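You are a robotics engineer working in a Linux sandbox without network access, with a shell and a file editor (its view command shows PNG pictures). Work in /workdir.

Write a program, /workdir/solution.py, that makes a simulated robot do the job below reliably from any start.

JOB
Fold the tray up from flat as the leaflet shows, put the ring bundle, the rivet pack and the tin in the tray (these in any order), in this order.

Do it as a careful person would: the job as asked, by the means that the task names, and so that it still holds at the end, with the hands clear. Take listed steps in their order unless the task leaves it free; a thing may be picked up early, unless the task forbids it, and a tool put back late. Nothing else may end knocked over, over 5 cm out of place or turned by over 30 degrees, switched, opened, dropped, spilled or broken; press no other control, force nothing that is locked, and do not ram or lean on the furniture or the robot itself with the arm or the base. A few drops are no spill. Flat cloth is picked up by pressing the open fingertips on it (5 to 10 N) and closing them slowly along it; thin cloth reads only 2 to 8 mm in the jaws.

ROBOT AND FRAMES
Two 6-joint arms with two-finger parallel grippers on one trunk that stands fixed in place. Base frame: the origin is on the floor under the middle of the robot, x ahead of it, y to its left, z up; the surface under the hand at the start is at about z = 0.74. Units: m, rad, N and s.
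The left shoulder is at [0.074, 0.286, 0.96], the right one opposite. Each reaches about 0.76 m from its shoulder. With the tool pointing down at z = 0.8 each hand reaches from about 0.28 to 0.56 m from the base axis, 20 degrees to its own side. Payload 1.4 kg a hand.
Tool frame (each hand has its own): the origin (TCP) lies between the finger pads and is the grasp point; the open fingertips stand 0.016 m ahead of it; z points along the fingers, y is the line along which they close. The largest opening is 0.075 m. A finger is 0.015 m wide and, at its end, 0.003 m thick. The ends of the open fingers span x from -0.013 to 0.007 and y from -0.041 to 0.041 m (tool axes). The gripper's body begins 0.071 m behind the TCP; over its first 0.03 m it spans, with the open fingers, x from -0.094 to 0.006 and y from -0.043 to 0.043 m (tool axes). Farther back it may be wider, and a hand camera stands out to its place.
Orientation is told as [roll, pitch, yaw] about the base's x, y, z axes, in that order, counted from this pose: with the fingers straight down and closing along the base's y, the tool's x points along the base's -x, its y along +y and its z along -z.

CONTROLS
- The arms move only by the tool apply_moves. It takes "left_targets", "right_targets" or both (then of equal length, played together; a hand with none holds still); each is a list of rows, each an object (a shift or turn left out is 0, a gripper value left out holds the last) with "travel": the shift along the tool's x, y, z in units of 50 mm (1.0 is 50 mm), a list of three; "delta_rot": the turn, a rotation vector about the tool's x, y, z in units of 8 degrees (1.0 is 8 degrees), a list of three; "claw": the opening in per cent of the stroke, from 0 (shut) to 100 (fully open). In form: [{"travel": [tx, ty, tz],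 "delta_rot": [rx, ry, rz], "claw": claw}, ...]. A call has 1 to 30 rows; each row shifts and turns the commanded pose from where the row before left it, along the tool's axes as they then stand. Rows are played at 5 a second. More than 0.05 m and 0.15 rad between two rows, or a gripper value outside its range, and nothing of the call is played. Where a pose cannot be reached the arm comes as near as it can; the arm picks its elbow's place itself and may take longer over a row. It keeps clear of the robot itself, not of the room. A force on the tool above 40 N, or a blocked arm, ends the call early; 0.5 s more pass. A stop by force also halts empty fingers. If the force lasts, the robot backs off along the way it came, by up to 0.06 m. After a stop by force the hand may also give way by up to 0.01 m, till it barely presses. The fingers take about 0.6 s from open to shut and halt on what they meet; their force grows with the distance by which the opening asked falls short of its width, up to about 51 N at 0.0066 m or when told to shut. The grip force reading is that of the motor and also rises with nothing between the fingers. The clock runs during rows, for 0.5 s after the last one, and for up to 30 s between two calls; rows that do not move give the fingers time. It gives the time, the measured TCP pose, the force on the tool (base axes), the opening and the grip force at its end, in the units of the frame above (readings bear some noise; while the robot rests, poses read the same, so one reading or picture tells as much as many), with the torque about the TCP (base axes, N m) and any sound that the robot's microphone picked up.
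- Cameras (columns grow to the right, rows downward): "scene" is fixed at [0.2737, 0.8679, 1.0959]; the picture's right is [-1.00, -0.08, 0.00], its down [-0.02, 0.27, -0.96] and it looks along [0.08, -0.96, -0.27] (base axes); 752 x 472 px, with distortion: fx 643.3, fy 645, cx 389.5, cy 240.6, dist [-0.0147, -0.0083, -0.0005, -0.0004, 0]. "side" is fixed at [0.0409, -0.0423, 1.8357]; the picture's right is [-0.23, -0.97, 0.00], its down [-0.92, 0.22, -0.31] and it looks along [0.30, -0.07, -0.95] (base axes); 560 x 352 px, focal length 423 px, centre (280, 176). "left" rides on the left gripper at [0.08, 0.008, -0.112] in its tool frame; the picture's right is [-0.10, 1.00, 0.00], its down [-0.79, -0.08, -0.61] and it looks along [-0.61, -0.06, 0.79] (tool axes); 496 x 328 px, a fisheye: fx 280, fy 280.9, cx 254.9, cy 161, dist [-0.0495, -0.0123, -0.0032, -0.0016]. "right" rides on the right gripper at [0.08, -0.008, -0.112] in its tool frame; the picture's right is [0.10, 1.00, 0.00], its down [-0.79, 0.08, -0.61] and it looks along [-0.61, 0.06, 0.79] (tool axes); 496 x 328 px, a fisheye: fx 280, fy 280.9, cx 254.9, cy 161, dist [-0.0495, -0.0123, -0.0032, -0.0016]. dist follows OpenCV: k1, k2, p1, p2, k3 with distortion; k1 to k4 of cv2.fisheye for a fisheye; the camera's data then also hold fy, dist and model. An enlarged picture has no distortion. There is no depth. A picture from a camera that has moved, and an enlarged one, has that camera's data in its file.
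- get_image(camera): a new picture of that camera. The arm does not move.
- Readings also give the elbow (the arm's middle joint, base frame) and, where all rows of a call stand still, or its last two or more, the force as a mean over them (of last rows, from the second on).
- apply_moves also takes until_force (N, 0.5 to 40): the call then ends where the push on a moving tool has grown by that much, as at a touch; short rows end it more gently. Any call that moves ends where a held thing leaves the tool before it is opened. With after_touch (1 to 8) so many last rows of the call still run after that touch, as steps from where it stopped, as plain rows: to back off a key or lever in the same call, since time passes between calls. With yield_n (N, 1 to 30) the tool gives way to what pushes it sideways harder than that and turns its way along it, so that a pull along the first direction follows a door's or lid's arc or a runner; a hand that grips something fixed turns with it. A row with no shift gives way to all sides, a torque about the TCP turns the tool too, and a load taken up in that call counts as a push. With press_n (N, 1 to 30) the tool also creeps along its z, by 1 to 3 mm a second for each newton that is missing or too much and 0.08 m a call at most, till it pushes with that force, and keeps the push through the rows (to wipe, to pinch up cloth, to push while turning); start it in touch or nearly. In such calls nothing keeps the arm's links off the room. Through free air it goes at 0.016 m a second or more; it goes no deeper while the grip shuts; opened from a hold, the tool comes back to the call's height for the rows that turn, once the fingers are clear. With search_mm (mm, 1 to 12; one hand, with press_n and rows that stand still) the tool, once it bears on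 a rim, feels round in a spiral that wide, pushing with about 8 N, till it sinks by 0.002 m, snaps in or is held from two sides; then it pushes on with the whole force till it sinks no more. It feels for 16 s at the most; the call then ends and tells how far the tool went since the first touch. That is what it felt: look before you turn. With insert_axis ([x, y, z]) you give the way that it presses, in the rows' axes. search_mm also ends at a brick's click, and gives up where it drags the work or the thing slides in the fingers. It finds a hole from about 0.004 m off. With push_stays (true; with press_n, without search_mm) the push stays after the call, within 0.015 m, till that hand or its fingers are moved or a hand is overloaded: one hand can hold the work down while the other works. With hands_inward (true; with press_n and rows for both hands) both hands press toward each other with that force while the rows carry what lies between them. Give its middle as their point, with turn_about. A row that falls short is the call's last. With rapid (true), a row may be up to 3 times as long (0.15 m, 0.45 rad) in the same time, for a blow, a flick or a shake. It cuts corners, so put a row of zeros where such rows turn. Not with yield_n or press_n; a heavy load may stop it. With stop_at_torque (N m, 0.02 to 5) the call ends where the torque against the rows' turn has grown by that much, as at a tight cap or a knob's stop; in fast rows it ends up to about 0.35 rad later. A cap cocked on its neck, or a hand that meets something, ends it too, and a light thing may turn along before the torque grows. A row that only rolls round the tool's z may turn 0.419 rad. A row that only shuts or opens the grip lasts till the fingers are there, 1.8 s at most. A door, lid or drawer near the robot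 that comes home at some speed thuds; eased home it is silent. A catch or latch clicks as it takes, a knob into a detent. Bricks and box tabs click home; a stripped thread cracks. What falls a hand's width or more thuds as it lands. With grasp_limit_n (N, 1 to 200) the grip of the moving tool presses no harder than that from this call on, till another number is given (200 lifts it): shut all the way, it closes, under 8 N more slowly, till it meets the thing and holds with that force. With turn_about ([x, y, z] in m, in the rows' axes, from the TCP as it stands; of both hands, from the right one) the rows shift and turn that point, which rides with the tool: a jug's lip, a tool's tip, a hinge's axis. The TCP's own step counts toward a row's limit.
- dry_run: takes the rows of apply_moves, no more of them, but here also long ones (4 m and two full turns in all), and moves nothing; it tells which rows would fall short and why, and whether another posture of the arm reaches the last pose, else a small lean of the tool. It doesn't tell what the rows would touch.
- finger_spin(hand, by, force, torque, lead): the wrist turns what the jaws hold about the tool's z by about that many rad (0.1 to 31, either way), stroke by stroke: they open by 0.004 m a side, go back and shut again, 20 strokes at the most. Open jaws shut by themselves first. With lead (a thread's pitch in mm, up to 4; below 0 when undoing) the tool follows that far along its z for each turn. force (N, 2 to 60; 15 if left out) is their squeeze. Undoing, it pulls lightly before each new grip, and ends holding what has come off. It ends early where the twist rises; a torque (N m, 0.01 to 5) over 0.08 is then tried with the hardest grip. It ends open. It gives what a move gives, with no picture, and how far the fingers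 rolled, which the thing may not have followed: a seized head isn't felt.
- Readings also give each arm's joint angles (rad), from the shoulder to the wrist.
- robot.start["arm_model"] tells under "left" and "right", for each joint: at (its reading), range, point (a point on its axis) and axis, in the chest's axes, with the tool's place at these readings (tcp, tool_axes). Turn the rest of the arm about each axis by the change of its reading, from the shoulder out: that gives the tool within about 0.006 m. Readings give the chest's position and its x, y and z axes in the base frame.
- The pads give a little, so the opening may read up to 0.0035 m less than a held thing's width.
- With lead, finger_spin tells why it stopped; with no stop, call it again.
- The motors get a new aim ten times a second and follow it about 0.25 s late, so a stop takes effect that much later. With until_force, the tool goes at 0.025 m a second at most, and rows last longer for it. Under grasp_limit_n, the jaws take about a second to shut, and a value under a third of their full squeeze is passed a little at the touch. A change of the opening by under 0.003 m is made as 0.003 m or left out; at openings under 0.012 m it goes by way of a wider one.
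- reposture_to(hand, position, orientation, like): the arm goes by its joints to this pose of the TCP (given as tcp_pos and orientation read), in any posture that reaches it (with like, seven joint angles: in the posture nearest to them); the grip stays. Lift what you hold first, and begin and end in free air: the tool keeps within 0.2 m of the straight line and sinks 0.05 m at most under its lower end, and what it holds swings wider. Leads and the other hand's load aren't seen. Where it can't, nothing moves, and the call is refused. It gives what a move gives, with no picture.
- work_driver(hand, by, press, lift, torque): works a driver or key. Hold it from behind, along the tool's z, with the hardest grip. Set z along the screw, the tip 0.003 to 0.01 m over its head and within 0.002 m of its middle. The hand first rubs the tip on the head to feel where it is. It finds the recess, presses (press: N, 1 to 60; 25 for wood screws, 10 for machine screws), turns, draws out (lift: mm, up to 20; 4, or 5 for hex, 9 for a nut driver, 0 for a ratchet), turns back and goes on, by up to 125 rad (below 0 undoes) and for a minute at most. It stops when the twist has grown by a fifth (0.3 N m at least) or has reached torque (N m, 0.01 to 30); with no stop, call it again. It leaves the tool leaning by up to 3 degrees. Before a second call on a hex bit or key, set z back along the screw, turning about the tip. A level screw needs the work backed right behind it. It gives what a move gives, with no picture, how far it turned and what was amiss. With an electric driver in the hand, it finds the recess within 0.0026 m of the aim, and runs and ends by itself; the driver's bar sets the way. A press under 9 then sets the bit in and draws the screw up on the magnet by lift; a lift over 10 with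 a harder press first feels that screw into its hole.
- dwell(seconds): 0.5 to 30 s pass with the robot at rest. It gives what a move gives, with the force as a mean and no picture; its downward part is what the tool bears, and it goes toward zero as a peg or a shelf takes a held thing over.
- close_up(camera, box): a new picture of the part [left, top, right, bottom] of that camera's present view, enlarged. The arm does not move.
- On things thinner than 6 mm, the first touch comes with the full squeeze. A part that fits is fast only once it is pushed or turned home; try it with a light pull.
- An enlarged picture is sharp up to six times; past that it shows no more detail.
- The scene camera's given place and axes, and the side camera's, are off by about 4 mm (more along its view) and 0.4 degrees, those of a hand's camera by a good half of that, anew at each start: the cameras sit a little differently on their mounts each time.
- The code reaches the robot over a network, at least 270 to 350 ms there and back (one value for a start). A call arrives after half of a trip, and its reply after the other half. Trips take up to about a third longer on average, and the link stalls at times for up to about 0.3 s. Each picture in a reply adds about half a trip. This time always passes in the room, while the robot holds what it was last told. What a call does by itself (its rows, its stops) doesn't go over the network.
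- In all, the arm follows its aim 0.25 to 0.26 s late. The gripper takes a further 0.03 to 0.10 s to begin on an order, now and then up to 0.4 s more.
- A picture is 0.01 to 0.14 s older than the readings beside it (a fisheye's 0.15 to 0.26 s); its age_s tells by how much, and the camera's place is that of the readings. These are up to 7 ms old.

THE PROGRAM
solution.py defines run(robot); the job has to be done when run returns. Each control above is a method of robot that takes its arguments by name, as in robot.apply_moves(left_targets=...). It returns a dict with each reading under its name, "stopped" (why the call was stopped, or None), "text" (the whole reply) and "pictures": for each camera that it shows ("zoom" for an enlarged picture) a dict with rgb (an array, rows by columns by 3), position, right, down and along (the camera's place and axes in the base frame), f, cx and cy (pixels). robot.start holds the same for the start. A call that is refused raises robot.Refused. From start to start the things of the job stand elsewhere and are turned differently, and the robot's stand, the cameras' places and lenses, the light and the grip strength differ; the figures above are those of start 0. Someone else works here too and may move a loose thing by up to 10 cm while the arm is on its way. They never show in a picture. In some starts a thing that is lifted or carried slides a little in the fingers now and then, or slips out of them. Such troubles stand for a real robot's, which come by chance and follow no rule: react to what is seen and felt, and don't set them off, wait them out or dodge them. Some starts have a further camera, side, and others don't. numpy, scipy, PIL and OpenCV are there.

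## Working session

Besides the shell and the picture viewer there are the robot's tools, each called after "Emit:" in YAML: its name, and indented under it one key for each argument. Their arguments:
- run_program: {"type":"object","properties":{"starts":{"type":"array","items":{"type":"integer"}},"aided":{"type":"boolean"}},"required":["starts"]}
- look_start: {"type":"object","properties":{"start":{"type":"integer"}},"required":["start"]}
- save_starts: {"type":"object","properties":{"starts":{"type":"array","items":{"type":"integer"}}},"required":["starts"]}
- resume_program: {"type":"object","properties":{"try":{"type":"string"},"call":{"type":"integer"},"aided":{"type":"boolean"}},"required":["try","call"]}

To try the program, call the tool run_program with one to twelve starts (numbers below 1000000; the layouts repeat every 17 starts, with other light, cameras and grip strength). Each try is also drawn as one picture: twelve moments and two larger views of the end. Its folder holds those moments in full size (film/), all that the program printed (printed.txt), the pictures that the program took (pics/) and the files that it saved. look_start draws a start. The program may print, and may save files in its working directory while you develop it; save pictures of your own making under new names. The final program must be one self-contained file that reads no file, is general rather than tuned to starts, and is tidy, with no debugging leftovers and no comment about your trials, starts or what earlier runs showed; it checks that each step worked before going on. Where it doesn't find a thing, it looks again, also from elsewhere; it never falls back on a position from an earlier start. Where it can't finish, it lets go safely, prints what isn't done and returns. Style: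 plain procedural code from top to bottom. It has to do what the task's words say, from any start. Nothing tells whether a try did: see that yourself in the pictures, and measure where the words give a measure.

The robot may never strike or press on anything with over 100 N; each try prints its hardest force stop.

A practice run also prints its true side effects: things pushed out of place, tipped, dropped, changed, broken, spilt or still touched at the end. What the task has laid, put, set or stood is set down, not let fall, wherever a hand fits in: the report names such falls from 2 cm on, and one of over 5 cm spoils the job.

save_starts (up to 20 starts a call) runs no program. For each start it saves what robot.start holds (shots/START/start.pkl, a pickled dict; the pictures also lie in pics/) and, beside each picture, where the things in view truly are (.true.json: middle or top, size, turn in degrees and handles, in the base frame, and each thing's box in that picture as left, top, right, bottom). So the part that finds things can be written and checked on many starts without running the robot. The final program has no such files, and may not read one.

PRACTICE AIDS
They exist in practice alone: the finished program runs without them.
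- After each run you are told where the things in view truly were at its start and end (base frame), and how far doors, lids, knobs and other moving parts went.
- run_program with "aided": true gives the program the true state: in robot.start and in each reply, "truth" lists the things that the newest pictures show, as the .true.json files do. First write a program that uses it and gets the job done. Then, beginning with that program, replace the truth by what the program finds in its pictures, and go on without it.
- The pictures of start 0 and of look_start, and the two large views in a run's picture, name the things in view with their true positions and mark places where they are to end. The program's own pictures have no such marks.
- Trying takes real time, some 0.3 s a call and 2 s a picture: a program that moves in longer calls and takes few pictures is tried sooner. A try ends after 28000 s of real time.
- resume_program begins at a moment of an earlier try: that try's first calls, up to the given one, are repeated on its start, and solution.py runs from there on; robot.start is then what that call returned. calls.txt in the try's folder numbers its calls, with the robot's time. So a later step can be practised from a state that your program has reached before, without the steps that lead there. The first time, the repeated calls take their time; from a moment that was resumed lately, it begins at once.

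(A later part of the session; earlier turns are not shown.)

```bash
cd /workdir
timeout 500 python3 calfit.py runs/012_start0 runs/012_start11 2>&1 | grep -v "^  q" | cut -c1-260
```

```text
runs/012_start0 right 16
(0, 0, 0, 0) px 0.64 mm [1.5 1.2 2.9] off [ 1.1 -1.9  2.  -3.1  1.3 -4.8] tool [0. 0. 0.] [0. 0. 0.] g [0. 0. 0. 0.] b [0. 0. 0. 0. 0. 0.] [0. 0. 0.]
(0, 0, 1, 0) px 0.54 mm [2.7 1.4 3. ] off [ 1.2 -1.8  2.3 -3.6  1.5 -2.2] tool [-0.2  0.3 -1.4] [ 0.6  0.1 -2.2] g [0. 0. 0. 0.] b [0. 0. 0. 0. 0. 0.] [0. 0. 0.]
(1, 0, 1, 0) px 0.42 mm [2.9 1.2 2.6] off [ 1.2 -4.5  2.9 -2.8  1.5 -2.2] tool [-0.3  0.6  5.7] [ 0.8  0.2 -2.2] g [ 0.15 -0.1   1.49 -0.93] b [0. 0. 0. 0. 0. 0.] [0. 0. 0.]
(1, 1, 1, 0) px 0.38 mm [2.2 1.5 2.3] off [ 1.1 -3.6  2.8 -2.7  1.4 -2.2] tool [-1.   0.8  4.5] [ 0.8  0.3 -2.2] g [ 0.12 -0.16  1.49 -0.67] b [0.03 0.06 0.01 0.05 0.05 0.29] [0. 0. 0.]
(1, 1, 1, 1) px 0.30 mm [1.4 2.9 2.8] off [ 0.4 -2.1  1.7 -3.   1.9 -2.3] tool [-0.4 -0.8  4.5] [ 0.   0.1 -2.3] g [ 0.12  0.03  1.43 -2.19] b [-0.02 -0.05  0.02  0.04  0.   -0.03] [-2.5  7.8  9.6]
runs/012_start0 left 16
(0, 0, 0, 0) px 0.73 mm [2.7 1.5 0.8] off [ 1.   0.5 -0.4 -0.3  2.8 -0.3] tool [0. 0. 0.] [0. 0. 0.] g [0. 0. 0. 0.] b [0. 0. 0. 0. 0. 0.] [0. 0. 0.]
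(0, 0, 1, 0) px 0.61 mm [1.3 1.3 0.7] off [ 1.3  0.3 -0.2 -0.4  3.   0.2] tool [1.3 3.5 0.6] [ 0.6 -0.3 -0.2] g [0. 0. 0. 0.] b [0. 0. 0. 0. 0. 0.] [0. 0. 0.]
(1, 0, 1, 0) px 0.60 mm [1.2 1.1 1. ] off [ 1.4  0.3 -1.3 -0.4  3.   0.2] tool [ 1.4  4.1 -0.5] [ 0.5 -0.4 -0.2] g [0.02 0.19 0.36 0.62] b [0. 0. 0. 0. 0. 0.] [0. 0. 0.]
(1, 1, 1, 0) px 0.34 mm [0.9 1.2 1.6] off [ 1.1 -1.3 -1.2 -0.6  2.7  0.2] tool [1.2 1.9 2.3] [-0.2 -0.3 -0.2] g [ 0.08  0.35  0.4  -0.72] b [-0.03 -0.06  0.08 -0.08 -0.04 -0.28] [0. 0. 0.]
(1, 1, 1, 1) px 0.29 mm [0.8 1.6 1.3] off [ 0.9 -1.9 -1.1 -0.3  2.7  0.1] tool [0.9 2.5 1.4] [-0.1 -0.2 -0.1] g [ 0.11  0.3   0.51 -0.46] b [-0.05 -0.07  0.06 -0.07 -0.03 -0.3 ] [-1.8 -0.4 -4.3]
runs/012_start11 right 16
(0, 0, 0, 0) px 0.99 mm [3.6 1.5 1.6] off [-0.3 -0.1  0.6 -1.1 -1.1 -1.2] tool [0. 0. 0.] [0. 0. 0.] g [0. 0. 0. 0.] b [0. 0. 0. 0. 0. 0.] [0. 0. 0.]
(0, 0, 1, 0) px 0.58 mm [1.5 1.3 1.8] off [-0.   0.2  0.7 -1.4 -0.8 -0.5] tool [ 0.4  0.9 -3.4] [ 0.1 -0.6 -0.5] g [0. 0. 0. 0.] b [0. 0. 0. 0. 0. 0.] [0. 0. 0.]
(1, 0, 1, 0) px 0.46 mm [1.  1.1 1.7] off [-0.2 -2.7  2.3 -1.7 -0.8 -0.4] tool [-1.3  1.9  2. ] [ 0.4 -0.1 -0.4] g [ 0.15 -0.11  0.93 -0.72] b [0. 0. 0. 0. 0. 0.] [0. 0. 0.]
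(1, 1, 1, 0) px 0.35 mm [1.3 1.4 1. ] off [-0.2 -3.   2.3 -1.4 -0.8 -0.5] tool [0.4 1.7 4.7] [ 0.4 -0.5 -0.5] g [ 0.16 -0.15  1.22 -1.64] b [-0.12 -0.03  0.06  0.1   0.01  0.05] [0. 0. 0.]
(1, 1, 1, 1) px 0.23 mm [2.6 2.4 1.9] off [-1.2 -2.5  1.9  0.3 -0.5 -0.7] tool [-0.8  0.7 -1.6] [-0.3 -0.  -0.7] g [ 0.2  -0.46  1.37 -0.61] b [-0.16 -0.05  0.05  0.07 -0.11 -0.02] [-5.4  8.  -5.8]
runs/012_start11 left 15
(0, 0, 0, 0) px 1.39 mm [1.3 5.3 0.6] off [ 0.3 -0.8  1.6 -0.6  2.3 -4.9] tool [0. 0. 0.] [0. 0. 0.] g [0. 0. 0. 0.] b [0. 0. 0. 0. 0. 0.] [0. 0. 0.]
(0, 0, 1, 0) px 0.63 mm [0.8 5.3 1.2] off [ 0.7 -1.1  1.1  0.2  2.5 -1.9] tool [1.4 4.4 2.7] [-0.2  1.   1.9] g [0. 0. 0. 0.] b [0. 0. 0. 0. 0. 0.] [0. 0. 0.]
(1, 0, 1, 0) px 0.40 mm [2.1 6.7 2.3] off [ 0.3 -1.2 -1.4  1.1  2.1 -2.1] tool [1.5 5.2 2.8] [0.  0.8 2.1] g [ 0.07  0.2   2.09 -0.68] b [0. 0. 0. 0. 0. 0.] [0. 0. 0.]
(1, 1, 1, 0) px 0.26 mm [2.  5.  1.3] off [ 0.4  0.5 -3.   1.5  2.2 -2. ] tool [3.2 5.5 1.3] [0.3 0.3 2. ] g [-0.01  0.34  1.73  0.06] b [-0.25 -0.02 -0.08 -0.08 -0.17  0.2 ] [0. 0. 0.]
(1, 1, 1, 1) px 0.21 mm [0.9 3.1 0.9] off [ 1.1 -3.4  0.5  2.   2.5 -1.6] tool [ 2.7  3.  -5.2] [0.2 0.3 1.6] g [0.16 0.04 1.02 0.41] b [-0.15 -0.06 -0.16 -0.16 -0.09  0.08] [ 10.7  -3.  -14.4]
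```

```bash
cd /workdir; ls
```

```text
__pycache__
calfit.py
core.py
dev.py
exp.py
ident.py
last.sh
lastpics.sh
lib.py
mk.sh
mont.py
pics
runs
shots
solution.py
start0
steps.py
steps_029.py
steps_049.py
steps_t.py
survey.py
top.py
```

```bash
cd /workdir; cat core.py; cat mk.sh; cat exp.py
```

```text
import numpy as np, cv2, pickle
from scipy.spatial.transform import Rotation as Rot
np.set_printoptions(precision=4, suppress=True, linewidth=200)
DOWN = np.diag([-1.0, 1.0, -1.0])
X, Y, Z = np.eye(3)
TIP = np.array([0, 0, 0.016])
TABLE = 0.74
HANDS = ('left', 'right')
SIDE = {'left': 1, 'right': -1}
OTHER = {'left': 'right', 'right': 'left'}
LOW = np.array([-2.583, -1.536, 0.35, -1.536, 0.035, -2.059])
HIGH = np.array([3.019, 2.059, 3.054, 1.536, 3.107, 2.059])
STIFF = np.array([80.0, 80, 80, 11, 11, 10])
S = {}
OFF = {'right': np.radians([1.1, -1.9, 2.0, -3.1, 1.3, -4.8]), 'left': np.radians([1.0, 0.5, -0.4, -0.3, 2.8, -0.3])}
ZB = {'right': -0.003, 'left': 0.003}
_log = None
def log(*a):
    global _log
    if _log is None: _log = open('log.txt', 'w')
    print(*a, file=_log, flush=True)
def rot(axis, deg):
    return Rot.from_rotvec(np.asarray(axis, float) * np.radians(deg)).as_matrix()
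def read(hand):
    r = S['last']
    return np.array(r[hand + '_tcp_pos']), Rot.from_euler('xyz', r[hand + '_orientation']).as_matrix() @ DOWN
def width(hand): return S['last'][hand + '_grip_width']
def squeeze(hand): return S['last'][hand + '_grasp_force']
def init(robot):
    S.update(robot=robot, last=robot.start)
    S['cmd'] = {h: read(h) for h in HANDS}
def ik(hand, pose):
    p, R = pose
    s = -SIDE[hand]
    w = p + R @ [-0.044, 0, -0.166] - [0.06, -0.3 * s, 0.96]
    az = np.arctan2(w[1], w[0])
    e = np.array([np.cos(az), np.sin(az), 0]); n = np.array([-e[1], e[0], 0])
    a = R[:, 2]
    side = np.arcsin(np.clip(a @ n, -1, 1))
    pitch = np.arctan2(a @ e, a[2]) % (2 * np.pi)
    r = w @ e - 0.02 - 0.074 * np.sin(pitch); z = w[2] - 0.074 * np.cos(pitch)
    c = (r * r + z * z - 0.264 ** 2 - 0.2522 ** 2) / (2 * 0.264 * 0.2522)
    bend = np.arccos(np.clip(c, -1, 1))
    q2 = np.arctan2(r, z) - np.arctan2(0.2522 * np.sin(bend), 0.264 + 0.2522 * np.cos(bend))
    q3 = bend + 0.24
    x0 = np.cos(pitch) * e - np.sin(pitch) * Z
    q6 = np.arctan2(np.cross(x0, R[:, 0]) @ a, x0 @ R[:, 0])
    return np.array([az * s, q2, q3, pitch - q2 - q3, np.pi / 2 - side * s, q6 * s])
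def fk(hand, q):
    s = -SIDE[hand]
    az = q[0] * s; pitch = q[1] + q[2] + q[3]; side = (np.pi / 2 - q[4]) * s
    e = np.array([np.cos(az), np.sin(az), 0]); n = np.array([-e[1], e[0], 0])
    arm = lambda t: np.sin(t) * e + np.cos(t) * Z
    w = np.array([0.06, -0.3 * s, 0.96]) + 0.02 * e + 0.264 * arm(q[1]) + 0.2522 * arm(q[1] + q[2] - 0.24) + 0.074 * arm(pitch)
    a = np.cos(side) * arm(pitch) + np.sin(side) * n
    x0 = arm(pitch + np.pi / 2)
    x = np.cos(q[5] * s) * x0 + np.sin(q[5] * s) * np.cross(a, x0)
    R = np.column_stack([x, np.cross(a, x), a])
    return w - R @ [-0.044, 0, -0.166], R
def margin(hand, pose):
    q = ik(hand, pose)
    return min((q - LOW).min(), (HIGH - q).min())
def aim(hand, tip, R, at=TIP, press=0.0, push=(0, 0, 0)):
    """command that puts the tool point `at` on `tip` (tray frame), pressing down"""
    c, B = S['tray']
    R = B @ R
    pose = (c + B @ np.asarray(tip, float) - R @ at - ZB[hand] * Z, R)
    q = ik(hand, pose) - OFF[hand]
    if min((q - LOW).min(), (HIGH - q).min()) < 0.03: log('!!! reach', hand, np.round(q, 2), np.round(tip, 3))
    if press:
        p0, R0 = fk(hand, q); tau = np.zeros(6)
        for i in range(6):
            p, Q = fk(hand, q + 1e-5 * np.eye(6)[i])
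            tau[i] = (p + Q @ at - p0 - R0 @ at) @ (B @ push - press * Z) / 1e-5
        q = q + tau / STIFF
    return fk(hand, q)
def where(hand, at=TIP):
    p, R = fk(hand, ik(hand, read(hand)) + OFF[hand]); c, B = S['tray']
    return (p + R @ at + ZB[hand] * Z - c) @ B
def between(a, b, t):
    w = Rot.from_matrix(a[1].T @ b[1]).as_rotvec()
    return a[0] + (b[0] - a[0]) * t, a[1] @ Rot.from_rotvec(w * t).as_matrix()
def move(goals, claw=None, step=0.03, still=0, **kw):
    """goals: hand -> list of poses (equal lengths)"""
    at = {h: S['cmd'][h] for h in goals}; rows = {h: [] for h in goals}; poses = {h: [] for h in goals}
    for k in range(max(len(g) for g in goals.values())):
        to = {h: g[min(k, len(g) - 1)] if len(g) else at[h] for h, g in goals.items()}
        n = max(max(np.linalg.norm(to[h][0] - at[h][0]) / step, Rot.from_matrix(at[h][1].T @ to[h][1]).magnitude() / min(0.12, step * 6)) for h in goals)
        n = max(int(np.ceil(n - 1e-6)), 1)
        for h in goals: poses[h] += [between(at[h], to[h], (i + 1) / n) for i in range(n)]
        at = to
    for h in goals:
        poses[h] += [at[h]] * still
        a = S['cmd'][h]
        for i, b in enumerate(poses[h]):
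            row = {'travel': (a[1].T @ (b[0] - a[0]) / 0.05).tolist(), 'delta_rot': (Rot.from_matrix(a[1].T @ b[1]).as_rotvec() / np.radians(8)).tolist()}
            if claw and h in claw:
                w = claw[h]
                if isinstance(w, tuple): w = np.interp(i, [0, len(poses[h]) - still], w)
                row['claw'] = float(np.clip(w / 0.075 * 100, 0, 100))
            rows[h].append(row); a = b
    for i in range(0, len(rows[h]), 30):
        if S.get('dry'):
            t = S['robot'].dry_run(**{h + '_targets': r[i:i + 30] for h, r in rows.items()})['text']
            if not t.startswith('every row'): log('   DRY', t[:400].replace('\n', ' | '))
        S['last'] = S['robot'].apply_moves(**{h + '_targets': r[i:i + 30] for h, r in rows.items()}, **kw)
        S['calls'] = S.get('calls', 0) + 1
        short = [l for l in S['last']['text'].split('\n') if 'out of reach' in l]
        if S['last']['stopped'] or short:
            why = S['last']['stopped'] or short[0]
            log('   STOP', why[:200])
            for h in (HANDS if 'blocked' in why else goals): S['cmd'][h] = read(h)
            return False
    S['cmd'].update(at)
    return True
def go(hand, poses, claw=None, **kw):
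    return move({hand: poses}, None if claw is None else {hand: claw}, **kw)
def angles():
    out = {}
    for t in S['last'].get('truth', []):
        if 'now' in t: out[''.join(w[0] for w in t['name'].split()[1:])] = t['now']
    return out
def show(tag, hand, at=TIP):
    r = S['last']; f = lambda v, k=1, d=0: ' '.join('%.*f' % (d, x * k) for x in v)
    an = ' '.join('%s=%.0f' % kv for kv in sorted(angles().items()) if abs(kv[1]) > 2 and (not S.get('watch') or kv[0] in S['watch']))
    log(f"{tag:8s} {hand[0]} [{f(where(hand, at), 1000)}] F[{f(r.get(hand + '_mean force', r[hand + '_force']))}] w{width(hand) * 1000:.0f} g{squeeze(hand):.0f}", an)
def locate():
    T = {t['name']: t for t in S['last']['truth']}
    if 'tray' not in T:
        log('   (no tray in truth)'); return
    c = np.array(T['tray']['centre']); c[2] = TABLE
    S['tray'] = (c, rot(Z, T['tray']['yaw'] % 180 - 90))
    return np.round(c[:2], 3), T['tray']['yaw'] % 180 - 90
def project(p, X):
    c = (np.asarray(X) - p['position']) @ np.column_stack([p['right'], p['down'], p['along']])
    return np.array([c[0] / c[2] * p['f'] + p['cx'], c[1] / c[2] * p['f'] + p['cy']])
def peek(x, size=0.3, cam='scene'):
    if cam not in S: S[cam] = S['robot'].start.get('pictures', {}).get(cam) or S['robot'].get_image(camera=cam)['pictures'][cam]
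    p = S[cam]; x = S['tray'][0] + S['tray'][1] @ x; c = project(p, x); r = size / 2 * p['f'] / np.linalg.norm(x - p['position'])
    H, W = p['rgb'].shape[:2]
    S['robot'].close_up(camera=cam, box=[int(max(c[0] - r, 0)), int(max(c[1] - r * 0.63, 0)), int(min(c[0] + r, W)), int(min(c[1] + r * 0.63, H))])
#!/bin/bash
cd /workdir; cat core.py steps.py exp.py > solution.py; python3 -m py_compile solution.py
import time
def run(robot):
    init(robot); log(locate())
    flatten4(-1, untilt=(22, 14, 6), waits=0); t = time.time(); flatten4(1, waits=3); log(time.time() - t)
    S['last'] = robot.dwell(seconds=30); show('end', 'left'); log(angles())
```

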